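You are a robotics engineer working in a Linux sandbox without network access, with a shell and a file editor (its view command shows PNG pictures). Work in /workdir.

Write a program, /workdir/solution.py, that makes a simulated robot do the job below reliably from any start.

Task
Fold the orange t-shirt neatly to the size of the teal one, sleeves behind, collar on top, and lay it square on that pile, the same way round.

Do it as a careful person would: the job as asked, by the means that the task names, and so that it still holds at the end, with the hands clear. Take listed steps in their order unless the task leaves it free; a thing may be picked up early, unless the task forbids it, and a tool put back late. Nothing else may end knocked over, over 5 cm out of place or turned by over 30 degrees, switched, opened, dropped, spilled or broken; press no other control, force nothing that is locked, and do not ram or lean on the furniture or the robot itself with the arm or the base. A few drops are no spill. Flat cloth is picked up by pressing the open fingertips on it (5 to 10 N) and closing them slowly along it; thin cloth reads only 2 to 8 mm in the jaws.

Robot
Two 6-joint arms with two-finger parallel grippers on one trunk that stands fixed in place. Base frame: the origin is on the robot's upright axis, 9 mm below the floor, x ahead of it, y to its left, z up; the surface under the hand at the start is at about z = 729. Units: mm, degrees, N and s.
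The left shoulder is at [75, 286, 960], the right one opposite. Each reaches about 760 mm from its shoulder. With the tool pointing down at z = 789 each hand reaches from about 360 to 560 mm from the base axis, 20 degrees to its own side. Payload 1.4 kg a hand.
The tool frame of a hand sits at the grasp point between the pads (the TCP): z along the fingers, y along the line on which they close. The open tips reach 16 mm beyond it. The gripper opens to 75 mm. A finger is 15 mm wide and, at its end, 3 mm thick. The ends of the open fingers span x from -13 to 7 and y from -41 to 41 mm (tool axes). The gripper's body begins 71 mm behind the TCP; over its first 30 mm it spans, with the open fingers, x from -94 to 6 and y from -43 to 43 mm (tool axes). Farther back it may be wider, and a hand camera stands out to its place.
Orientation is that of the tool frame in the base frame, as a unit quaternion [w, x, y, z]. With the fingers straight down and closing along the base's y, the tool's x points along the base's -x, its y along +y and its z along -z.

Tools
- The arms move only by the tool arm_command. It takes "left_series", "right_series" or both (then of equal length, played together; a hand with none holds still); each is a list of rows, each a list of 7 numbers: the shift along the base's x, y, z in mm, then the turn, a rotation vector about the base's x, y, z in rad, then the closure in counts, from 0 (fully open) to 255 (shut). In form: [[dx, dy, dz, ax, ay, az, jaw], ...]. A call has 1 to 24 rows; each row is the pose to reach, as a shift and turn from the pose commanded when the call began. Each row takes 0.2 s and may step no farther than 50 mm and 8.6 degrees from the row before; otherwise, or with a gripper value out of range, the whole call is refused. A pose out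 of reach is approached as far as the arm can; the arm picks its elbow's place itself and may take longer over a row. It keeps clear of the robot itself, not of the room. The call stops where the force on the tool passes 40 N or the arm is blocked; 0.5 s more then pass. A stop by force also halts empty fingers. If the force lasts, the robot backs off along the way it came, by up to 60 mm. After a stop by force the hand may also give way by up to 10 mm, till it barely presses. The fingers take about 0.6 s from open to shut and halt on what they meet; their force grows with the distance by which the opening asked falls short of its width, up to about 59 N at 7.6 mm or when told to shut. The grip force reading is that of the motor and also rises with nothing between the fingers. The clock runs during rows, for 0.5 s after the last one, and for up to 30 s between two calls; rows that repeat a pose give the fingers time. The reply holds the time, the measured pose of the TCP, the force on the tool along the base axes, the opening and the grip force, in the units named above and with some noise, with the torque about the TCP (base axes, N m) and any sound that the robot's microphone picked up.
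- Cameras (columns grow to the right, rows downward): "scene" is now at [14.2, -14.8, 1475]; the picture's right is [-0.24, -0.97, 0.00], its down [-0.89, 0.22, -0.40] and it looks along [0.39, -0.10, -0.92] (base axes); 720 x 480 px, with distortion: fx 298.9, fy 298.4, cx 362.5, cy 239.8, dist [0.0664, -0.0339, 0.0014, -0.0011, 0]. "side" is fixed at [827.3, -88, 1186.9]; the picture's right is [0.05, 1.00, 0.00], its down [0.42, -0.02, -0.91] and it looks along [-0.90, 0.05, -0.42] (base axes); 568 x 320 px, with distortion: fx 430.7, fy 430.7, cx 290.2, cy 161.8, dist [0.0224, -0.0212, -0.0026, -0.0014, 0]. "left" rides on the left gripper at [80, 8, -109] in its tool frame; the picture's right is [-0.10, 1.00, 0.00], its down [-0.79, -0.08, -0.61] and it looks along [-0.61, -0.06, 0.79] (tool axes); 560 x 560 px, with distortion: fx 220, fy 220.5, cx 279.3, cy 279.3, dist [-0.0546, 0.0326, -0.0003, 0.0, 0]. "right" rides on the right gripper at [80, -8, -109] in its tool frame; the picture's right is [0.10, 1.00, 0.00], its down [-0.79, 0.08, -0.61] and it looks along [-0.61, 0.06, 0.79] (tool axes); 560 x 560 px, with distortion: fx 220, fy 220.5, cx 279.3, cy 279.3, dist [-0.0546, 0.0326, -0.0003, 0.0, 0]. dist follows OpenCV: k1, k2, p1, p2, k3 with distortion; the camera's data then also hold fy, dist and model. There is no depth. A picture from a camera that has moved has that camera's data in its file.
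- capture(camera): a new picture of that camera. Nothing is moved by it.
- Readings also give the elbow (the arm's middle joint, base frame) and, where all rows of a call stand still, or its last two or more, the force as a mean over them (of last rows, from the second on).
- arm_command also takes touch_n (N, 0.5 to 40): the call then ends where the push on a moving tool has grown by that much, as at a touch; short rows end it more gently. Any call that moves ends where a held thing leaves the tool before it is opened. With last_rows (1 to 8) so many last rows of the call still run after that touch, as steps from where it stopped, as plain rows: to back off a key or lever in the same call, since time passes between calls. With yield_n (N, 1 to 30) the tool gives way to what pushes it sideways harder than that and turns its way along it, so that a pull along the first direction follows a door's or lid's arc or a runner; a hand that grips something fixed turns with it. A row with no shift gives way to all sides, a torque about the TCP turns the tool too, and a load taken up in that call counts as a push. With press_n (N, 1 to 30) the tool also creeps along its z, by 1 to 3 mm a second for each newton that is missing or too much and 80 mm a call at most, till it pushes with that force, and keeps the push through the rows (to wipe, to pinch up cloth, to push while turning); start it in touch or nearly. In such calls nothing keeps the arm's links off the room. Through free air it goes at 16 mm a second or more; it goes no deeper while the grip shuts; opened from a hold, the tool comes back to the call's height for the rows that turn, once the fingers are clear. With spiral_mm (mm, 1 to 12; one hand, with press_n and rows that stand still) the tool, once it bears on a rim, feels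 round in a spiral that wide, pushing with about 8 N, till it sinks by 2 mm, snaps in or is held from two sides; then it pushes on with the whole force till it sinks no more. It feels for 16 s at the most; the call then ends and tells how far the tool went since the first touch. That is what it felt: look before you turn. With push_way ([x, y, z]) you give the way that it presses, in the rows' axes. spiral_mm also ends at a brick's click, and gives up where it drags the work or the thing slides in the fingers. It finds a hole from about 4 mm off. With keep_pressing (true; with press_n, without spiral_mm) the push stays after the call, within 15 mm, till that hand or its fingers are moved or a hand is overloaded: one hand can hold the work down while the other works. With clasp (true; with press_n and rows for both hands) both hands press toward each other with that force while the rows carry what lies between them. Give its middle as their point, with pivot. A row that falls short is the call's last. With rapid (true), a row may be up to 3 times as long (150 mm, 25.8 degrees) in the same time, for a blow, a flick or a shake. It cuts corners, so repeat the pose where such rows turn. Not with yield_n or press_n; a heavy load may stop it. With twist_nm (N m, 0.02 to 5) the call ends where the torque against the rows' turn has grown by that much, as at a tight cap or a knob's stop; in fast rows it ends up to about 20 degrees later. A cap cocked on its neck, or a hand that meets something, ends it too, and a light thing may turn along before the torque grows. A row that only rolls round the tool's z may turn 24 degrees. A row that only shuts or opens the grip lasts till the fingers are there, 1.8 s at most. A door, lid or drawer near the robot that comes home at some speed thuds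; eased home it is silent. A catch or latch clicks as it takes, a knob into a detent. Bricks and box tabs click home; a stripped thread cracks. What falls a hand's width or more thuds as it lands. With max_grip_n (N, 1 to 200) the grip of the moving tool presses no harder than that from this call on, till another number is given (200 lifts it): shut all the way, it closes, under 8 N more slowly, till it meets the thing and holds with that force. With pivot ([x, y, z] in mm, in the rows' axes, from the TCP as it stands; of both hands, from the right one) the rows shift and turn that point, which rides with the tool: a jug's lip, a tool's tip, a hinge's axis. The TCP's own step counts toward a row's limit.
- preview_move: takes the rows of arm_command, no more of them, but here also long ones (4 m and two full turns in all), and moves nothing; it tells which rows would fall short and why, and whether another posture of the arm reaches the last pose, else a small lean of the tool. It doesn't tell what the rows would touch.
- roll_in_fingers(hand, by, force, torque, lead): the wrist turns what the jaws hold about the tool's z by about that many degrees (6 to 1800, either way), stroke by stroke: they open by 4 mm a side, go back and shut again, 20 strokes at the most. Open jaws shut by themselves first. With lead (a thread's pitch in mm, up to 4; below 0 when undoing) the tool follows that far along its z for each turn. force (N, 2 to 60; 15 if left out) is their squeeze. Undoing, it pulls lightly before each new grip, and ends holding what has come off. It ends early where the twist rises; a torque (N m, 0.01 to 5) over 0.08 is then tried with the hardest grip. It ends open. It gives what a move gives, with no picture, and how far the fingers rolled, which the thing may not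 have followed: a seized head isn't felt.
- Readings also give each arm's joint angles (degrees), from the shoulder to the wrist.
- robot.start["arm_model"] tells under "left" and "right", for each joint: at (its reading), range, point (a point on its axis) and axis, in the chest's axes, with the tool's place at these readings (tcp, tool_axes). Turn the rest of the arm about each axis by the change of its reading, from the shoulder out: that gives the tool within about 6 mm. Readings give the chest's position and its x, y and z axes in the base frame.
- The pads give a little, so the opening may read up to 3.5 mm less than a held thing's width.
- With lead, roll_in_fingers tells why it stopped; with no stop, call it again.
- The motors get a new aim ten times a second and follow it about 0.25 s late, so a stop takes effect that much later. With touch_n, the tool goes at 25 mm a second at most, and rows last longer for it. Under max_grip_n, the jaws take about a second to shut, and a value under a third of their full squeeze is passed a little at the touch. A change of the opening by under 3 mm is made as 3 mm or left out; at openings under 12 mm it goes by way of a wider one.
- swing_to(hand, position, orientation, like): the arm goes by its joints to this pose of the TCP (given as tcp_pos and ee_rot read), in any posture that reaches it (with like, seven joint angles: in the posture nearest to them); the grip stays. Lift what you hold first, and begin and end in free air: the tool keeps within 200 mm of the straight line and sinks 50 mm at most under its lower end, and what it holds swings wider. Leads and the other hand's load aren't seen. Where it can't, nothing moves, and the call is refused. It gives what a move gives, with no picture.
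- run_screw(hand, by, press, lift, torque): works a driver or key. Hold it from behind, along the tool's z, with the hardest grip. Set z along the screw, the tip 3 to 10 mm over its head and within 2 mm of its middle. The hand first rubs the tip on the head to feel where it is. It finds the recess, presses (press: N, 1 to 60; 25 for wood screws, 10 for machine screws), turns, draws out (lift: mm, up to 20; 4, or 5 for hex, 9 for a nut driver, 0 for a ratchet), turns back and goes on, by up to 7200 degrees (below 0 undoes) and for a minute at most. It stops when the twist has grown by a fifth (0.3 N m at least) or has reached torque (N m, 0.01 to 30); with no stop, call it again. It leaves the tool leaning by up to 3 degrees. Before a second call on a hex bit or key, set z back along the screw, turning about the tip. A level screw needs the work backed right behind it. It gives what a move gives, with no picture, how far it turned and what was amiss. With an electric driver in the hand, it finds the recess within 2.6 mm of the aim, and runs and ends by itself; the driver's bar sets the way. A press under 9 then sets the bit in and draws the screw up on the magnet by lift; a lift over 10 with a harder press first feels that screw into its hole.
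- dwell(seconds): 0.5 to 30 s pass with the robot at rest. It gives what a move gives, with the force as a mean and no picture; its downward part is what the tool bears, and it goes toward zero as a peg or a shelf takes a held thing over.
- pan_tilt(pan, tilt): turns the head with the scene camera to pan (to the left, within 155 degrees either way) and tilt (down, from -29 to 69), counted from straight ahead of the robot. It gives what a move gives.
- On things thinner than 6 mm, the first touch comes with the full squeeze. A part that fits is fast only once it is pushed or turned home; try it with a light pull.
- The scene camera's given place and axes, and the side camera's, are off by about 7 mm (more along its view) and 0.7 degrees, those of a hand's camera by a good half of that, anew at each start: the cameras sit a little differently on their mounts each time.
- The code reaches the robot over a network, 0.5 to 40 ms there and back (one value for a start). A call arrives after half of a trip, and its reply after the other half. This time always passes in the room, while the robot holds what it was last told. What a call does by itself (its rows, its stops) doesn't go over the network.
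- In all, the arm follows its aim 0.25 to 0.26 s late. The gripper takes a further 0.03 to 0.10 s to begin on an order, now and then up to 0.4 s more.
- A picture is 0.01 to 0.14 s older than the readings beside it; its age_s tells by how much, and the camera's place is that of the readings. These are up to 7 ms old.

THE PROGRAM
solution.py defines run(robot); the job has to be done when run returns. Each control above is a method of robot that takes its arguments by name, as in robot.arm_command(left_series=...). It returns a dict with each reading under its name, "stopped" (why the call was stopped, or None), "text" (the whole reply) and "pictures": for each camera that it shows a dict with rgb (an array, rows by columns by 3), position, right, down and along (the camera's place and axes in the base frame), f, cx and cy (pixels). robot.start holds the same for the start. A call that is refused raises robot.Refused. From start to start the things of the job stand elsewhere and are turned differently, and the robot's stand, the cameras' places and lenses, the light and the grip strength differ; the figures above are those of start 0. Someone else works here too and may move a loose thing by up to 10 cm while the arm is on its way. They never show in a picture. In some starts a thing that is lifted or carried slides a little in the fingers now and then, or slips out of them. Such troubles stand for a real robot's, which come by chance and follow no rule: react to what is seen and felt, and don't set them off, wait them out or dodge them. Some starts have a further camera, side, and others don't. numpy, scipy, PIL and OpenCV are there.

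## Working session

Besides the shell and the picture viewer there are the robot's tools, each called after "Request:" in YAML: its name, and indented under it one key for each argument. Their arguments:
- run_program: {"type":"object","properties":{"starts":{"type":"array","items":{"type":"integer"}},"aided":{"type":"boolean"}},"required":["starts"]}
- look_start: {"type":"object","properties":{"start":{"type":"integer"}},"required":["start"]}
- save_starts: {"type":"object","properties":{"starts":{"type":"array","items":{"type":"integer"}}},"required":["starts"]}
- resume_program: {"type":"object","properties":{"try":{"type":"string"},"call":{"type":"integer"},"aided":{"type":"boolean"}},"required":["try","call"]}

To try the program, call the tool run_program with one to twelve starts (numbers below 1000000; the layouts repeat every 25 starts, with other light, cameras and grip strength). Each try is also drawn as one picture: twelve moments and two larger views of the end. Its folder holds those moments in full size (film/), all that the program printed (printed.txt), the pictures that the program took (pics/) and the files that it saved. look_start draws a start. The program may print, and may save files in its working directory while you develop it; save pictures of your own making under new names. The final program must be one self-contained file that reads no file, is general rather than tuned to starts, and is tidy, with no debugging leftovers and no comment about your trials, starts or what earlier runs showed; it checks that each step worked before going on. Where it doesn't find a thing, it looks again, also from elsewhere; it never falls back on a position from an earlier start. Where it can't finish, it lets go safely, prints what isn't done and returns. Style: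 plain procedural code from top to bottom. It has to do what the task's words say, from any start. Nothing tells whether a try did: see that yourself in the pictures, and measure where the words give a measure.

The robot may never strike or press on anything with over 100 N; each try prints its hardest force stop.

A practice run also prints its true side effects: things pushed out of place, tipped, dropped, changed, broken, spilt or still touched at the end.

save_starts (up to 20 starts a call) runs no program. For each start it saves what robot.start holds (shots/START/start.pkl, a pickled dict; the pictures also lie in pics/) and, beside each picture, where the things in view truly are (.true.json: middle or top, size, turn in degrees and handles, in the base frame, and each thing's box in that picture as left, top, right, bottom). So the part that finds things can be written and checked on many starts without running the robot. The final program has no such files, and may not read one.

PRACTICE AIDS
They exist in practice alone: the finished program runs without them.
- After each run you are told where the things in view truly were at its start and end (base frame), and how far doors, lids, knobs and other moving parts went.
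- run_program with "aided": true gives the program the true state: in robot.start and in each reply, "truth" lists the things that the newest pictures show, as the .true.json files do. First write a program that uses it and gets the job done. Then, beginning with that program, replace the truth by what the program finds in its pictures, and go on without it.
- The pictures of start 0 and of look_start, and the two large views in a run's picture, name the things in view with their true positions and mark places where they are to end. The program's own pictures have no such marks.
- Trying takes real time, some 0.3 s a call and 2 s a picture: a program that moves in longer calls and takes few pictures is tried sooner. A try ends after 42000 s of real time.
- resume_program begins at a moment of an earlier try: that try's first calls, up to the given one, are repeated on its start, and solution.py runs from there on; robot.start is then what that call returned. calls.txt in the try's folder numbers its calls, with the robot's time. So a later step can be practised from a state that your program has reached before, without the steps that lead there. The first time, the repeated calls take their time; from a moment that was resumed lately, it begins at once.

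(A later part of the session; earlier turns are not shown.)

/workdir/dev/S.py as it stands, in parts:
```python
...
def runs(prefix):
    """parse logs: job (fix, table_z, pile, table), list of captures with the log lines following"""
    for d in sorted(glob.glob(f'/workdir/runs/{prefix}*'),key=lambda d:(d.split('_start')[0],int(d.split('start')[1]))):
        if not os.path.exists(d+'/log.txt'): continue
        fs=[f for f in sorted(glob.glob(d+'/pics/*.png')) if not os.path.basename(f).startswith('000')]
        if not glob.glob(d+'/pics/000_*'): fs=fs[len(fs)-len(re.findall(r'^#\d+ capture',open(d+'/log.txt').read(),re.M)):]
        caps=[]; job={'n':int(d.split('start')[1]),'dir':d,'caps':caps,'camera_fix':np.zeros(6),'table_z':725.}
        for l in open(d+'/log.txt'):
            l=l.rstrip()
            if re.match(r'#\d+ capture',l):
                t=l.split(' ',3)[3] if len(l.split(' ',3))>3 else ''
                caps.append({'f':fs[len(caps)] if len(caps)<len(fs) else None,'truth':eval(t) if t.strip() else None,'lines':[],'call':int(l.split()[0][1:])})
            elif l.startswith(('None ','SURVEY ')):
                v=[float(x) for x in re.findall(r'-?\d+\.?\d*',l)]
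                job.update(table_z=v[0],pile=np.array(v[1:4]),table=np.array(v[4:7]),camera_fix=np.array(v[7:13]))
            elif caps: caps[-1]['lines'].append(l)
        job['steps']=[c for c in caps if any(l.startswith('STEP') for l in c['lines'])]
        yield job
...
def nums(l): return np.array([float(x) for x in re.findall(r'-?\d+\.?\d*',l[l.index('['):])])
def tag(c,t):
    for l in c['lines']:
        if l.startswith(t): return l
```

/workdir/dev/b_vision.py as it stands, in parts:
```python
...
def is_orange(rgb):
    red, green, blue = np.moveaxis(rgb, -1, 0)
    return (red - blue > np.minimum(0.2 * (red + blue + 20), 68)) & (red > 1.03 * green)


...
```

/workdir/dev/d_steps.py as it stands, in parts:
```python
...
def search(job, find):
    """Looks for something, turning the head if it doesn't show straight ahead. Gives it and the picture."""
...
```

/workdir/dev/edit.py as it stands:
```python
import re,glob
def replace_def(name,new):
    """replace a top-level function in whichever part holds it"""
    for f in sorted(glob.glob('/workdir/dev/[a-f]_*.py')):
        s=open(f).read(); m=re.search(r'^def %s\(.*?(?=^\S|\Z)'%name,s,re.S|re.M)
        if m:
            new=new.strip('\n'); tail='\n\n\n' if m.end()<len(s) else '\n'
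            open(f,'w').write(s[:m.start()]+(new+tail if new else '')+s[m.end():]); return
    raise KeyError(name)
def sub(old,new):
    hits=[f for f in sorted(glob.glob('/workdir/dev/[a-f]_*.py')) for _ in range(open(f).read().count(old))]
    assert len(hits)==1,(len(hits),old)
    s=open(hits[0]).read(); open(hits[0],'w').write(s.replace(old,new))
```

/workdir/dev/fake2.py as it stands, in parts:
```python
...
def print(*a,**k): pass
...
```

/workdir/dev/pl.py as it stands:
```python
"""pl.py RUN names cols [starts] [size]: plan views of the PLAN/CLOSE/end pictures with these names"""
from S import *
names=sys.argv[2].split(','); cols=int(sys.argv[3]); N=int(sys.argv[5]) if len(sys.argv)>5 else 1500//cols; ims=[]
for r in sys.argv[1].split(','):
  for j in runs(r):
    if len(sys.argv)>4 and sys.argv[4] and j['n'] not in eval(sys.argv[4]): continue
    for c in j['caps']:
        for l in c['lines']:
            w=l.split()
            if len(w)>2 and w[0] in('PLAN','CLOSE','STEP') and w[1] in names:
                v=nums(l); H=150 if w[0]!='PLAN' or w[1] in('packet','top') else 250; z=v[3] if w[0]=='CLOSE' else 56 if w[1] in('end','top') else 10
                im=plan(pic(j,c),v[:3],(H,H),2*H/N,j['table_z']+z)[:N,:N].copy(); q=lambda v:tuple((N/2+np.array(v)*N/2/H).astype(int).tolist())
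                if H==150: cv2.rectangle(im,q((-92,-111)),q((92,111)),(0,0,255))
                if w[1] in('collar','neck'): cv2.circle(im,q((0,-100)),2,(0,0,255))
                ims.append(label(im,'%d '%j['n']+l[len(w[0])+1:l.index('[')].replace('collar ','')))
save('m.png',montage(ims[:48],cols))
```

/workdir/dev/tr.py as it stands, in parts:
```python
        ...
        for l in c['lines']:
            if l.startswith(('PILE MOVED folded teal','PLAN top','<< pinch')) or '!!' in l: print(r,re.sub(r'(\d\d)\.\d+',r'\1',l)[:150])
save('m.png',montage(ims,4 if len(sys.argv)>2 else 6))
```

View /workdir/tmp/m.png

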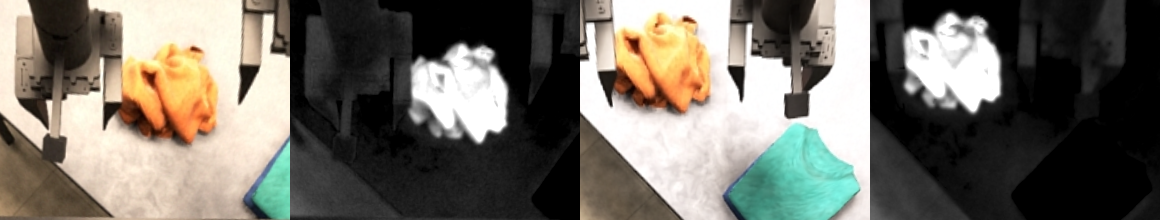

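```bash
cd /workdir/dev && python3 - <<'E'
from edit import *
sub('(red - blue > np.minimum(0.2 * (red + blue + 20), 68)) & (red > 1.03 * green)','(red - blue > np.minimum(0.2 * (red + blue + 20), 58)) & (red > np.minimum(1.03 * green, 220))')
E
cat > ms.py <<'E'
"""ms.py RUNS: each pinch that missed, and the next"""
from S import *
for r in sys.argv[1].split(','):
  for j in runs(r):
    L=open(j['dir']+'/log.txt').read().split('\n'); st=''; prev=False
    for i,l in enumerate(L):
        if l.startswith('>> fold') or l=='STEP': st=l[-9:]
        if l.startswith('<< pinch'):
            bad=l.endswith('False')
            if bad or prev:
                k=max(k for k in range(i) if re.search(r'arm_c n1 .* w\d\.\d',L[k])) 
                f=lambda s:' '.join('%s z%.0f F%.0f w%s'%(x.split()[0],nums(x)[2]-j['table_z']-13,nums(x)[5],x.split(' w')[1].split()[0]) for x in s.split('!!')[0].split('|')[1:])
                print(j['n'],st,L[k].split()[0],f(L[k]),re.sub(r'\. *|  +',' ',l[8:]))
            prev=bad
E
python3 ms.py 045
```

```text
109 irst_side #93 l z4 F8 w0.0  l [445 -24 ] yaw-20 lean5 False
109 irst_side #101 l z4 F7 w0.0  l [441 -21 ] yaw-25 lean5 False
109 irst_side #109 l z5 F10 w3.8  l [432 -18 ] yaw-25 lean5 True
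109 d_in_half #137 l z4 F4 w0.0 r z9 F15 w2.0  l [297 125 ] yaw65 lean-35 r [247 16 ] yaw65 lean15 False
109 d_in_half #145 l z3 F5 w3.0 r z11 F14 w3.5  l [293 119 ] yaw65 lean-30 r [251 6 ] yaw65 lean20 True
113 d_in_half #102 l z6 F8 w0.0 r z3 F7 w1.1  l [259 30 ] yaw-100 lean35 r [240 -89 ] yaw80 lean25 False
113 d_in_half #110 l z8 F10 w3.4 r z2 F5 w2.7  l [264 30 ] yaw-100 lean35 r [249 -89 ] yaw80 lean25 True
117 STEP #99 l z1 F4 w0.0  l [735 224 ] yaw-5 lean45 False
117 STEP #107 l z-1 F6 w2.7 r z7 F8 w2.1  r [539 77 ] yaw60 lean30 l [738 261 ] yaw-5 lean45 True
124 d_in_half #105 l z12 F11 w0.0 r z7 F6 w2.2  l [233 -38 ] yaw-75 lean25 r [ 262 -154 ] yaw-65 lean-25 False
124 d_in_half #113 l z10 F9 w0.0 r z6 F14 w3.8  l [243 -35 ] yaw-75 lean35 r [ 265 -153 ] yaw-255 lean25 False
124 d_in_half #121 l z10 F13 w1.7 r z6 F6 w4.4  l [249 -34 ] yaw-75 lean25 r [ 270 -153 ] yaw-70 lean-25 True
```

```bash
cd /workdir/dev && cat > ws.py <<'E'
"""ws.py RUNS: grip widths by stage and hand"""
from S import *
import collections
for r in sys.argv[1].split(','):
  W=collections.defaultdict(list)
  for j in runs(r):
    L=open(j['dir']+'/log.txt').read().split('\n'); st=''
    for i,l in enumerate(L):
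        if l.startswith(('>> fold','>> draw_onto')) or l=='STEP' or l in('>> take_by_hem','<< hem_grips True'): st=l[-12:]
        if l.startswith('<< pinch'):
            k=max(k for k in range(i) if re.search(r'arm_c n1 .* w\d\.\d',L[k])) 
            for x in L[k].split('!!')[0].split('|')[1:]: W[st,x.split()[0]].append(float(x.split(' w')[1].split()[0]))
  for k in sorted(W): print(r,*k,*sorted(W[k])[:12])
E
python3 ws.py 037,045; python3 pl.py 045 neck,strip 8 "[109,124]" 200
```

```text
037  take_by_hem l 2.0 2.0 2.1 2.1 2.1 2.1 2.2 2.2 2.4 4.0
037  take_by_hem r 1.6 3.0 3.5 3.6 3.8 4.2 4.3 4.7 4.8
037 STEP l 0.0 1.6 1.9 1.9 2.2 2.2 2.4 2.4 2.5 2.5 2.7 2.7
037 STEP r 1.8 2.5 2.6 2.6 2.8 2.9 3.2 3.5 3.5 3.5 3.6 3.8
037 _second_side l 2.1 2.7 2.7 3.0 3.4 3.9
037 _second_side r 1.8 2.7 2.9 3.5 3.9 4.6
037 aw_onto_pile l 5.5
037 aw_onto_pile r 4.5 5.9 7.0 7.1 8.7
037 d_first_side l 1.6 4.1 4.2 4.6
037 d_first_side r 0.0 0.0 0.0 1.7 3.2 3.9
037 fold_in_half l 1.5 1.8 2.4 4.1 4.9 6.3
037 fold_in_half r 2.9 3.8 4.1 5.0 5.1 5.2
045 STEP l 0.0 1.4 1.5 1.5 1.8 1.9 1.9 2.1 2.2 2.2 2.2 2.2
045 STEP r 1.8 2.1 2.1 2.2 2.2 2.2 2.2 2.3 2.4 2.5 2.5 2.7
045 _second_side l 1.5 1.8 1.9 2.2 2.2 3.4 4.6 4.9
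045 _second_side r 1.9 2.0 2.2 2.5 2.6 2.7 3.1 3.4
045 aw_onto_pile l 7.2
045 aw_onto_pile r 4.9 5.2 5.3 6.0 6.5 6.8
045 d_first_side l 0.0 0.0 3.8 3.8 3.9 4.2
045 d_first_side r 2.6 3.1 3.8 3.8
045 fold_in_half l 0.0 0.0 0.0 0.0 1.5 1.7 1.8 1.9 1.9 2.7 3.0 3.4
045 fold_in_half r 1.1 1.6 2.0 2.1 2.2 2.7 2.7 2.7 3.5 3.8 4.4 6.5
045 m_grips True l 1.1 1.9 2.1 2.2 2.2 2.3 2.5 2.5 2.5 3.0 3.6 3.8
045 m_grips True r 2.5 3.0 3.6 3.7 3.7 3.8 3.9 3.9 4.0 4.0 4.2 4.2
```

View /workdir/tmp/m.png

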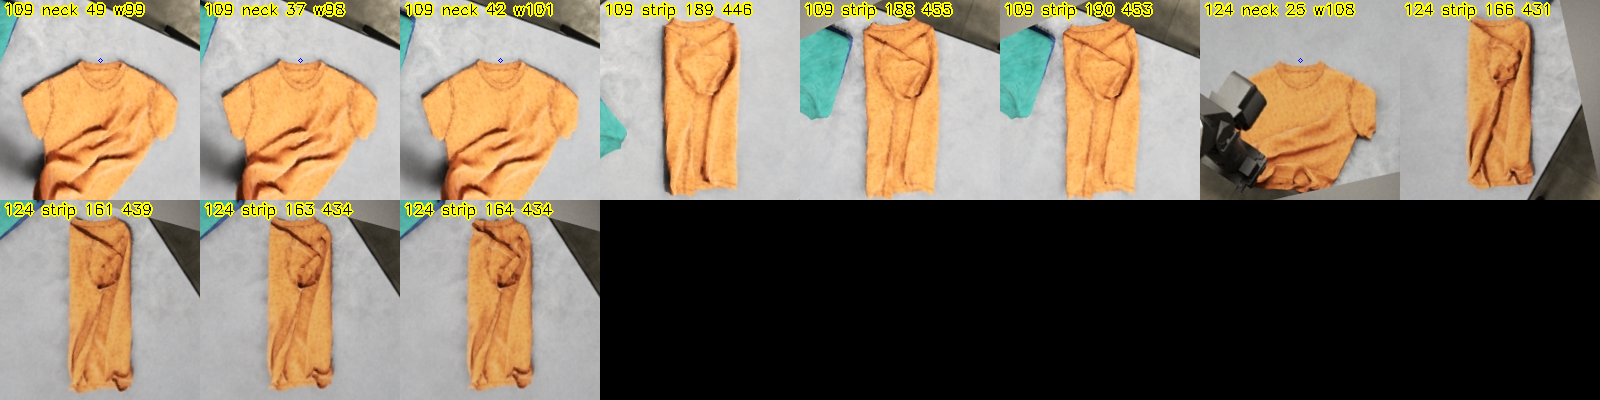

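```bash
cd /workdir/dev; wc -l [a-f]_*.py; cat a_motion.py
```

```text
  231 a_motion.py
  265 b_vision.py
  243 c_hands.py
  241 d_steps.py
  255 e_fold.py
  149 f_run.py
 1384 total
"""Folds the orange t-shirt and lays it on the pile of folded shirts.

Lengths are in mm, angles in degrees, places in the robot's base frame.
"""
import itertools

import cv2
import numpy as np
from scipy import ndimage
from scipy.optimize import least_squares
from scipy.spatial.transform import Rotation

# ---------------------------------------------------------------- the robot

HANDS = ("left", "right")
SIDE = {"left": 1.0, "right": -1.0}
OTHER = {"left": "right", "right": "left"}
UP = np.array([0.0, 0.0, 1.0])
BASE = {"left": np.array([60.0, 300.0, 960.0]), "right": np.array([60.0, -300.0, 960.0])}
SHOULDER_OUT, UPPER_ARM, FOREARM, FOREARM_BEND = 20.0, 264.0, 252.3, 13.76
WRIST, TOOL, TOOL_OFFSET = 74.0, 166.3, 44.0
JOINT_LOW = np.array([-140.0, -85.0, 28.0, -86.0, -84.0, -115.0])
JOINT_HIGH = np.array([140.0, 115.0, 165.0, 86.0, 84.0, 115.0])
TIP = np.array([-3.0, 0.0, 13.0])  # middle of the fingertips, in tool axes
# The hand's bulk as balls (x, y, z in tool axes, radius): fingers, body, wrist, camera.
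HAND_BALLS = np.array([[0, 0, -10, 14], [-15, 0, -45, 30], [-44, 0, -85, 52], [-44, 0, -125, 36],
                       [-44, 0, -170, 48], [80, 0, -109, 24], [30, 0, -100, 12]], float)
ARM_BALLS = np.array([[-140], [-70], [0], [70], [130], [190], [252]], float)  # their distances from the elbow
# Round each ball of hand and arm, the room that the other arm's balls must keep out of.
GUARD_RADII = np.array([28, 44, 62, 52, 84, 24, 12, 62, 80, 76, 72, 64, 58, 64], float)
SHELF_MIDDLE = np.array([-50.0, 0.0, 863.0])  # the shelf that carries the arms
SHELF_HALF = np.array([200.0, 420.0, 30.0])


# ---------------------------------------------------------------- geometry

def unit(v):
    return v / (np.linalg.norm(v, axis=-1, keepdims=True) + 1e-12)


def wrap(angle):
    return (angle + 180.0) % 360.0 - 180.0


def heading(v):
    return np.degrees(np.arctan2(v[..., 1], v[..., 0]))


def way(angle):
    return np.stack([np.cos(np.radians(angle)), np.sin(np.radians(angle))], -1)


def at(xy, z):
    return np.array([xy[0], xy[1], z], float)


def over(value, limit=0.0):
    return np.maximum(0.0, value - limit)


def placed(points, pose):
    """Points (to the left, ahead) of a frame (x, y, heading), as places on the table."""
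    points, pose = np.asarray(points, float), np.asarray(pose, float)
    return (pose[..., :2] + points[..., :1] * way(pose[..., 2] + 90)
            + points[..., 1:2] * way(pose[..., 2]))


def local(places, pose):
    """The reverse of placed."""
    return (places - pose[:2]) @ np.stack([way(pose[2] + 90), way(pose[2])], -1)


def angle_between(rots, others):
    """The turn from each orientation of one stack to each of another."""
    trace = rots.reshape(-1, 9) @ others.reshape(-1, 9).T
    return np.degrees(np.arccos(np.clip((trace - 1) / 2, -1, 1)))


def turned(axis, angle):
    return Rotation.from_rotvec(np.multiply.outer(angle, axis), degrees=True).as_matrix()


def tool_rot(yaw, lean=0.0, bank=0.0):
    """Fingers down, the back of the hand facing yaw; the tips lean that way, and bank to its left."""
    yaw, lean, bank = np.broadcast_arrays(yaw, lean, bank)
    angles = np.stack([yaw, 180.0 - lean, -bank], -1).reshape(-1, 3)
    return Rotation.from_euler("ZYX", angles, degrees=True).as_matrix().reshape(yaw.shape + (3, 3))


def joints_for(hand, pos, rot):
    """Joint angles for a stack of tool poses; beyond reach the elbow angle leaves its range."""
    x, z = rot[..., 0], rot[..., 2]
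    wrist = pos - TOOL * z - TOOL_OFFSET * x - BASE[hand]
    yaw = np.arctan2(wrist[..., 1], wrist[..., 0])
    out = np.stack([np.cos(yaw), np.sin(yaw), 0 * yaw], -1)
    pitch = np.arctan2((z * out).sum(-1), z[..., 2]) % (2 * np.pi)
    bank = np.arcsin(np.clip((z * np.cross(UP, out)).sum(-1), -1, 1))
    r = np.hypot(wrist[..., 0], wrist[..., 1]) - SHOULDER_OUT - WRIST * np.sin(pitch)
    h = wrist[..., 2] - WRIST * np.cos(pitch)
    c = (r * r + h * h - UPPER_ARM ** 2 - FOREARM ** 2) / (2 * UPPER_ARM * FOREARM)
    bend = np.arccos(np.clip(c, -1, 1)) - over(c, 1)
    shoulder = np.arctan2(r, h) - np.arctan2(FOREARM * np.sin(bend), UPPER_ARM + FOREARM * np.cos(bend))
    elbow = bend + np.radians(FOREARM_BEND)
    x0 = np.cos(pitch)[..., None] * out - np.sin(pitch)[..., None] * UP
    roll = np.arctan2((np.cross(x0, x) * z).sum(-1), (x0 * x).sum(-1))
    return np.degrees(np.stack([yaw, shoulder, elbow, pitch - shoulder - elbow, bank, roll], -1))


def pose_for(hand, joints):
    """The tool pose at these joint angles."""
    yaw, shoulder, elbow, flex, bank, roll = np.radians(joints)
    out = np.array([np.cos(yaw), np.sin(yaw), 0])
    pitch = shoulder + elbow + flex
    slopes = np.array([shoulder, shoulder + elbow - np.radians(FOREARM_BEND), pitch, pitch + np.pi / 2])
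    upper, fore, link, x0 = np.outer(np.sin(slopes), out) + np.outer(np.cos(slopes), UP)
    wrist = BASE[hand] + SHOULDER_OUT * out + UPPER_ARM * upper + FOREARM * fore + WRIST * link
    z = np.cos(bank) * link + np.sin(bank) * np.cross(UP, out)
    x = np.cos(roll) * x0 + np.sin(roll) * np.cross(z, x0)
    return wrist + TOOL * z + TOOL_OFFSET * x, np.stack([x, np.cross(z, x), z], -1)


def joint_room(hand, pos, rot):
    """How far the tightest joint is from its end."""
    joints = joints_for(hand, pos, rot)
    return np.minimum(joints - JOINT_LOW, JOINT_HIGH - joints).min(-1)


def ball_places(pos, rot):
    return pos[..., None, :] + np.einsum("...ij,kj->...ki", rot, HAND_BALLS[:, :3])


def arm_balls(hand, pos, rot):
    """The places of the balls that stand for the hand and the arm."""
    yaw, shoulder, elbow = np.moveaxis(np.radians(joints_for(hand, pos, rot)[..., :3, None, None]), -3, 0)
    out = np.cos(yaw) * [1, 0, 0] + np.sin(yaw) * [0, 1, 0]
    upper, fore = (np.sin(slope) * out + np.cos(slope) * UP
                   for slope in (shoulder, shoulder + elbow - np.radians(FOREARM_BEND)))
    arm = BASE[hand] + SHOULDER_OUT * out + (UPPER_ARM - over(-ARM_BALLS)) * upper + over(ARM_BALLS) * fore
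    return np.concatenate([ball_places(pos, rot), arm], -2)


def room_between(balls, others):
    """The clearance between two arms, or between those of two stacks."""
    squares = ((balls ** 2).sum(-1)[..., None] + (others ** 2).sum(-1)[..., None, :]
               - 2 * balls @ np.swapaxes(others, -1, -2))
    return (np.sqrt(over(squares)) - GUARD_RADII[:, None] - GUARD_RADII).min((-2, -1))


# ---------------------------------------------------------------- moving the arms
# A stance is (place of the TCP, orientation, opening). job["aim"] holds each hand's commanded one.

def measured(job, hand):
    w, x, y, z = job["reply"][hand + "_ee_rot"]
    return np.array(job["reply"][hand + "_tcp_pos"], float), Rotation.from_quat([x, y, z, w]).as_matrix()


def tip_of(stance):
    return stance[0] + stance[1] @ TIP


def stance_at(tip, rot, gap):
    return tip - rot @ TIP, rot, gap


def rows_needed(start, goal, step, turn):
    share = max(np.linalg.norm(goal[0] - start[0]) / step, angle_between(start[1], goal[1]).item() / turn)
    return max(1, int(np.ceil(share)))


def line(start, goal, rows):
    """Evenly spaced stances that lead from one stance to another."""
    turn = Rotation.from_matrix(goal[1] @ start[1].T).as_rotvec()
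    return [(start[0] + (goal[0] - start[0]) * s, Rotation.from_rotvec(turn * s).as_matrix() @ start[1], goal[2])
            for s in np.arange(1, rows + 1) / rows]


def play(job, paths):
    """Takes the hands through equally long lists of stances. False if the robot stopped on the way."""
    rows = {hand: [job["aim"][hand]] for hand in paths}
    for goals in zip(*paths.values()):
        count = max(rows_needed(rows[hand][-1], goal, 125, 22) for hand, goal in zip(paths, goals))
        for hand, goal in zip(paths, goals):
            rows[hand] += line(rows[hand][-1], goal, count)
    series = {}
    for hand, (first, *rest) in rows.items():
        series[hand + "_series"] = [
            np.r_[pos - first[0], Rotation.from_matrix(rot @ first[1].T).as_rotvec(),
                  np.clip(255 * (1 - gap / 75), 0, 255)].tolist() for pos, rot, gap in rest[:24]]
    reply = job["reply"] = job["robot"].arm_command(**series, rapid=True)
    job["aim"].update({hand: path[:25][-1] for hand, path in rows.items()})
    miss = max(np.linalg.norm(measured(job, hand)[0] - job["aim"][hand][0]) for hand in rows)
    if reply["stopped"] or ("out of reach" in reply["text"] and miss > 40):
        job["aim"].update({hand: (*measured(job, hand), job["aim"][hand][2]) for hand in rows})
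        job["adrift"].update(rows)
        return False
    rest = {hand: path[25:] for hand, path in rows.items() if len(path) > 25}
    return not rest or play(job, rest)


def set_gap(job, hands, gap):
    return play(job, {hand: [(*job["aim"][hand][:2], gap)] for hand in hands})


def travel(job, goals):
    """Moves through free air, by the joints, to a stance for each hand."""
    starts = {hand: joints_for(hand, *job["aim"][hand][:2]) for hand in HANDS}
    changes = {hand: joints_for(hand, *goals.get(hand, job["aim"][hand])[:2]) - starts[hand] for hand in HANDS}
    count = 1 + int(max(np.linalg.norm(change / [12, 12, 12, 18, 18, 20]) for change in changes.values()))
    shares = np.arange(1, count + 1)[:, None] / count
    # An arm may swing round, and roll its wrist, early or late on the way.
    timings = [shares + shares * (1 - shares) * [swing, 0, 0, 0, 0, roll]
               for swing, roll in itertools.product((0, 1, -1), repeat=2)]
    paths = {hand: [[pose_for(hand, starts[hand] + share * changes[hand]) for share in timing] for timing in timings]
             for hand in HANDS}
    left, right = (np.array([arm_balls(hand, *map(np.array, zip(*path))) for path in paths[hand]]) for hand in HANDS)
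    cost = (over(30, room_between(left[:, None], right)) ** 2).sum(-1)
    picks = dict(zip(HANDS, np.unravel_index(cost.argmin(), cost.shape)))
    return play(job, {hand: [(*pose, goals[hand][2]) for pose in paths[hand][picks[hand]]] for hand in goals})


def park(job):
    """Takes the open hands out of the scene camera's view of the table."""
    goals = {hand: (*pose_for(hand, [SIDE[hand] * 62, 0, 100, 70, 0, 0]), job["aim"][hand][2])
             for hand in HANDS if job["aim"][hand][2] > 0}
    if not travel(job, goals):
        travel(job, goals)
    for hand in sorted(job["adrift"] & set(goals)):
        x, y, z, w = Rotation.from_matrix(goals[hand][1]).as_quat().tolist()
        job["reply"] = job["robot"].swing_to(hand=hand, position=goals[hand][0].tolist(), orientation=[w, x, y, z])
        job["aim"][hand] = goals[hand]
        job["adrift"].remove(hand)
```

```bash
cd /workdir/dev; cat b_vision.py
```

```text
# ---------------------------------------------------------------- seeing
# Pictures are redrawn as plan views: GRID holds the place on the table of each of their cells.

CELL = 2.0
CORNER = np.array([-200.0, -1000.0])
GRID = CORNER + CELL * np.stack(np.meshgrid(np.arange(750), np.arange(1000)), -1)


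def project(picture, points):
    """The pixels at which a camera sees these points."""
    d = np.asarray(points, float) - picture["position"]
    depth = np.maximum(d @ picture["along"], 1e-3)
    x, y = d @ picture["right"] / depth, d @ picture["down"] / depth
    k1, k2, p1, p2, k3 = picture.get("dist", np.zeros(5))
    r2 = x * x + y * y
    radial = 1 + k1 * r2 + k2 * r2 ** 2 + k3 * r2 ** 3
    u = x * radial + 2 * p1 * x * y + p2 * (r2 + 2 * x * x)
    v = y * radial + p1 * (r2 + 2 * y * y) + 2 * p2 * x * y
    pixels = np.stack([picture["f"] * u + picture["cx"], picture.get("fy", picture["f"]) * v + picture["cy"]], -1)
    pixels[r2 > 2.6] = -1000
    return pixels


def resample(picture, places, height):
    """The colours that the picture shows at a grid of places on a level plane."""
    pixels = project(picture, np.dstack([places, np.full(places.shape[:2], height)])).astype(np.float32)
    return cv2.remap(picture["rgb"], pixels[..., 0], pixels[..., 1], cv2.INTER_LINEAR).astype(np.float32)


def corrected(picture, fix):
    """The picture with its camera shifted and turned by fix, given in the camera's own axes."""
    axes = np.stack([picture["right"], picture["down"], picture["along"]], -1)
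    right, down, along = (axes @ Rotation.from_rotvec(fix[3:6], degrees=True).as_matrix()).T
    return dict(picture, position=picture["position"] + axes @ fix[:3], right=right, down=down, along=along)


def balanced(picture):
    """The picture without its colour cast, judged by the grey table ahead of the robot."""
    colours = resample(picture, every(np.arange(300, 800, 10), np.arange(-400, 400, 10))[None], 720)[0]
    grey = np.median(colours[np.ptp(colours, axis=1) < 0.3 * (colours.max(1) - 50)], 0)
    return dict(picture, rgb=(picture["rgb"] * (grey.mean() / grey)).astype(np.float32))


def look(job):
    return balanced(corrected(job["robot"].capture(camera="scene")["pictures"]["scene"], job["camera_fix"]))


def find_fingertip(picture, pos, rot, side):
    """Where one open fingertip should be, the pixel at which it shows, and how clearly it does."""
    tip = pos + rot @ [5, side * 39, 15]
    end, root = project(picture, [tip, pos + rot @ [-12, side * 43, -25]])
    along = unit(end - root)
    back = -np.arange(1.0, 7.0)
    flank = 2 - back / 4
    probes = (np.outer(np.r_[back, back, back, 1.5, 2.5], along)
              + np.outer(np.r_[0 * back, flank, -flank, 0, 0], [-along[1], along[0]]))
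    shifts = np.arange(-15, 15.1, 0.5)
    tries = end + np.stack(np.meshgrid(shifts, shifts), -1).reshape(-1, 2)
    light = np.log(picture["rgb"].max(-1).astype(np.float32) + 25)
    seen = ndimage.map_coordinates(light, (tries[:, None] + probes).T[::-1], order=1, mode="nearest")
    finger, one_side, other_side, beyond = np.split(seen, [6, 12, 18])
    score = (np.minimum(one_side, other_side) - finger).mean(0) + beyond.min(0) - finger[:2].mean(0)
    return tip, tries[score.argmax()], score.max()


def is_orange(rgb):
    red, green, blue = np.moveaxis(rgb, -1, 0)
    return (red - blue > np.minimum(0.2 * (red + blue + 20), 58)) & (red > np.minimum(1.03 * green, 220))


def is_teal(rgb):
    red, green, blue = np.moveaxis(rgb, -1, 0)
    return (green - red > 0.12 * (green + red + 20)) & (abs(green - blue) < 0.55 * (green - red)) & (green > 90)


def behind_shelf(picture, places, height):
    """Which places the shelf hides from the scene camera, with a margin."""
    eye = picture["position"]
    share = (eye[2] - SHELF_MIDDLE[2] - SHELF_HALF[2]) / (eye[2] - height)
    return (abs(eye[:2] + share * (places - eye[:2]) - SHELF_MIDDLE[:2]) < SHELF_HALF[:2] + 22).all(-1)


def largest_outline(mask, least_area):
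    contours = cv2.findContours(mask.astype(np.uint8), cv2.RETR_EXTERNAL, cv2.CHAIN_APPROX_NONE)[0]
    contours = [c for c in contours if cv2.contourArea(c) * CELL ** 2 > least_area]
    return CORNER + CELL * max(contours, key=cv2.contourArea)[:, 0] if contours else None


def distance_to(points, polygon):
    """How far each point is from the polygon's edge."""
    edges = np.roll(polygon, -1, 0) - polygon
    offsets = points[:, None] - polygon
    share = np.clip((offsets * edges).sum(-1) / ((edges ** 2).sum(-1) + 1e-9), 0, 1)
    return np.linalg.norm(offsets - share[..., None] * edges, axis=-1).min(1)


def outside_box(places, pose, size):
    """How far places lie outside a rectangle about a pose; negative inside it."""
    beyond = abs(local(places, pose)) - np.asarray(size) / 2
    return np.linalg.norm(over(beyond), axis=-1) - over(-beyond.max(-1))


def mirrored(half):
    half = np.array(half, float)
    return np.vstack([half, half[::-1] * [-1, 1]])


TABLE_SIZE = (1275.0, 700.0)
PILE_HEIGHT = 42.0
PILE_SIZE = np.array([187.0, 227.0])
FOLDED_SHAPE = mirrored([(45, -111), (81, -106), (87, -40), (88, 76), (82, 86), (61, 93), (49, 103), (39, 96), (15, 92)])


def find_pile(job, picture):
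    """The pile's pose (its middle and the heading of its collar), or None. Once known, it may be partly covered."""
    height = job["table_z"] + PILE_HEIGHT - 8
    view = resample(picture, GRID, height)
    outline = largest_outline(is_teal(view), 5000)
    if outline is None:
        return None
    columns, rows = np.round((outline - CORNER) / CELL).astype(int).T
    covered = cv2.dilate(cv2.erode(is_orange(view).astype(np.uint8), np.ones((5, 5))), np.ones((15, 15)))
    edge = outline[~behind_shelf(picture, outline, height) & (covered[rows, columns] == 0)][::2]
    if len(edge) < 40:
        return None
    known = job["pile"]

    def misses(pose):
        change = [] if known is None else (pose - known) / [40, 40, 3]
        return np.r_[distance_to(local(edge, pose), FOLDED_SHAPE), change]

    guesses = [np.r_[edge.mean(0) - shift * way(angle), angle if known is None else known[2]]
               for angle in range(0, 360, 30) for shift in (0, 60)]
    best = min((least_squares(misses, guess, loss="cauchy", f_scale=3, max_nfev=30) for guess in guesses),
               key=lambda fit: fit.cost)
    return np.r_[best.x[:2], wrap(best.x[2])] if np.percentile(best.fun, 75) < 8 else None


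def find_table(job, picture):
    """The pose of the table-sized rectangle that best covers the plain surface round the pile."""
    steps = 8.0 * np.arange(-170, 171)
    offsets = np.stack(np.meshgrid(steps, steps), -1)
    places = job["pile"][:2] + offsets
    view = resample(dict(picture, rgb=cv2.GaussianBlur(picture["rgb"], (0, 0), 1.5)), places, job["table_z"])
    seen = view.any(-1) & ~behind_shelf(picture, places, job["table_z"])
    light = np.log(view + 20)
    tint = light - light.mean(-1, keepdims=True)
    near_pile = seen & ~is_orange(view) & (abs(outside_box(places, job["pile"], PILE_SIZE) - 90) < 40)
    off_tint = np.linalg.norm(tint - np.median(tint[near_pile], 0), axis=-1)
    grain = ndimage.uniform_filter(np.hypot(*np.gradient(light.mean(-1))), 3)
    plain = np.exp(-(off_tint / 0.05) ** 2 - (grain / 0.03) ** 2)
    plain = np.where(seen, plain, 0.4).astype(np.float32)
    best_score, best_pose = -1.0, None
    for angle in np.arange(-90, 90, 1.0):
        cells = ((placed(offsets, [0, 0, angle]) - steps[0]) / 8).astype(np.float32)
        score = cv2.blur(cv2.remap(plain, cells[..., 0], cells[..., 1], cv2.INTER_LINEAR),
                         [round(size / 8) for size in TABLE_SIZE], borderType=cv2.BORDER_CONSTANT)
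        if score.max() > best_score:
            middle = placed(offsets.reshape(-1, 2)[score.argmax()], np.r_[job["pile"][:2], angle])
            best_score, best_pose = score.max(), np.r_[middle, angle]
    return best_pose


def find_shirt(job, picture, height=6.0):
    """The outline of the orange shirt, taken to lie this high over the table, or None."""
    on_table = outside_box(GRID, job["table"], TABLE_SIZE) < 15
    mask = is_orange(resample(picture, GRID, job["table_z"] + height)) & on_table
    return largest_outline(ndimage.binary_opening(mask, np.ones((2, 2))), 3000)


# The flat shirt: u to the left of its middle line, v up from the hem.
SHIRT_LENGTH, SHIRT_WIDTH = 428.0, 302.0
NECK_MARKS = mirrored([(6, -12), (18, -11), (29, -9), (39, -4), (47, 0), (54, -7), (62, -15), (76, -19), (92, -23),
                       (108, -27)])


def find_neck(outline, expected, marks=NECK_MARKS):
    """The pose between the two points of the collar, near the expected one; their distance; and the misfit."""
    polygon = cv2.approxPolyDP(outline.astype(np.float32), 1.2, True)[:, 0]

    def misses(guess):
        widening, left_slope, right_slope = guess[3:]
        u, v = marks.T
        points = np.c_[u + widening * np.clip(u / 47, -1, 1), v + (left_slope * over(u, 60) + right_slope * over(-u, 60)) / 50]
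        return np.r_[distance_to(placed(points, guess), polygon), guess[3:] / 3, (guess[2] - expected[2]) / 4,
                     np.full(4, local(guess[:2], expected)[0] / 16)]

    guesses = [np.r_[placed([u, edge_along(outline, expected, u, True) + 10], expected), expected[2], 0, 0, 0]
               for u in range(-45, 46, 15)]
    best = min((least_squares(misses, guess, loss="soft_l1", f_scale=3, max_nfev=30) for guess in guesses),
               key=lambda fit: fit.cost)
    return best.x[:3], 94 + 2 * best.x[3], best.cost


def collar_mark(picture, neck, height):
    """How clearly the deep seam of the front collar shows below the pose between the collar's points."""
    across, down = np.meshgrid(np.arange(-100.0, 101, 2), np.arange(0.0, 141, 2))
    light = np.log(resample(picture, placed(np.dstack([across, -down]), neck), height).sum(-1) + 10)
    dark = cv2.GaussianBlur(light, (0, 0), 2.5) - cv2.GaussianBlur(light, (0, 0), 1)
    dark = np.tanh(dark / (3 * np.median(abs(dark[15:, 20:-20])) + 1e-4))
    marks = []
    for width, depth in itertools.product((19, 21, 23, 25), (18, 24, 30)):
        seam = np.zeros((19, 51), np.float32)
        cv2.ellipse(seam, (25, 18 - depth), (width, depth), 0, 0, 180, 1.0)
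        marks.append(cv2.matchTemplate(dark, seam / seam.sum(), cv2.TM_CCORR)[10:26, 19:32].max())
    return max(marks)


def find_corners(outline):
    """The outline's outward corners and, for each, the direction that leads into the cloth."""
    ahead, behind = (unit(np.roll(outline, shift, 0) - outline) for shift in (14, -14))
    sharpness = ndimage.gaussian_filter1d((ahead * behind).sum(-1), 1.5, mode="wrap")
    inward = unit(ahead + behind)
    peaks = (sharpness > -0.72) & (sharpness == ndimage.maximum_filter1d(sharpness, 17, mode="wrap"))
    return [(outline[k], inward[k]) for k in np.flatnonzero(peaks)
            if depth_in(outline, outline[k] + 8 * inward[k]) > 0]


def depth_in(outline, place):
    return cv2.pointPolygonTest(outline.astype(np.float32), place.tolist(), True)


HEM_MARKS = mirrored([(20, 0), (60, 0), (100, 0), (149, 55), (149, 90), (149, 125), (149, 160)])


def find_hem(outline):
    """The pose of the hem's middle, if the shirt's lower part lies open; or None."""
    if cv2.contourArea(outline.astype(np.float32)) < 0.65 * SHIRT_LENGTH * SHIRT_WIDTH:
        return None
    polygon = cv2.approxPolyDP(outline.astype(np.float32), 1.5, True)[:, 0]

    def misses(guess):
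        shear, narrowing = guess[3:]
        marks = HEM_MARKS @ [[1 - narrowing, shear], [0, 1]] - [0, 170]
        u, v = (local(outline[::8], guess) + [0, 170]).T
        jutting = np.minimum(over(np.maximum(abs(u) - 155, shear * u - v - 8)), over(170, v))
        return np.r_[distance_to(placed(marks, guess), polygon), 25 * shear, 120 * narrowing, jutting / 3]

    fits = [least_squares(misses, np.r_[placed([0, shift], np.r_[outline.mean(0), angle]), angle, 0, 0],
                          loss="soft_l1", f_scale=7, max_nfev=30, x_scale=[1, 1, 0.4, 0.01, 0.01])
            for angle in range(0, 360, 30) for shift in (-40, 10)]
    best = min(fits, key=lambda fit: fit.cost)
    hem = np.r_[placed([0, -170], best.x), wrap(best.x[2])]
    left, right = hem_corners(outline, hem)
    return hem if best.cost < 220 and abs(np.linalg.norm(left - right) - SHIRT_WIDTH) < 28 else None


def hem_corners(outline, hem):
    return np.array([outline[np.argmax(local(outline, hem) @ [side, -1])] for side in (1, -1)])


def edge_along(outline, pose, u, far):
    """Where the line at u of this frame meets the outline at its near or far end (as v)."""
    points = local(outline, pose)
    crossing = points[abs(points[:, 0] - u) < abs(points[:, 0] - u).min() + 3, 1]
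    return crossing.max() if far else crossing.min()


def sides_at(outline, pose, levels):
    """The right and left edge (as u) of the outline at each level v of this frame."""
    u, v = local(outline, pose).T
    bands = [u[abs(v - level) < abs(v - level).min() + 4] for level in levels]
    return np.array([(band.min(), band.max()) for band in bands])
```

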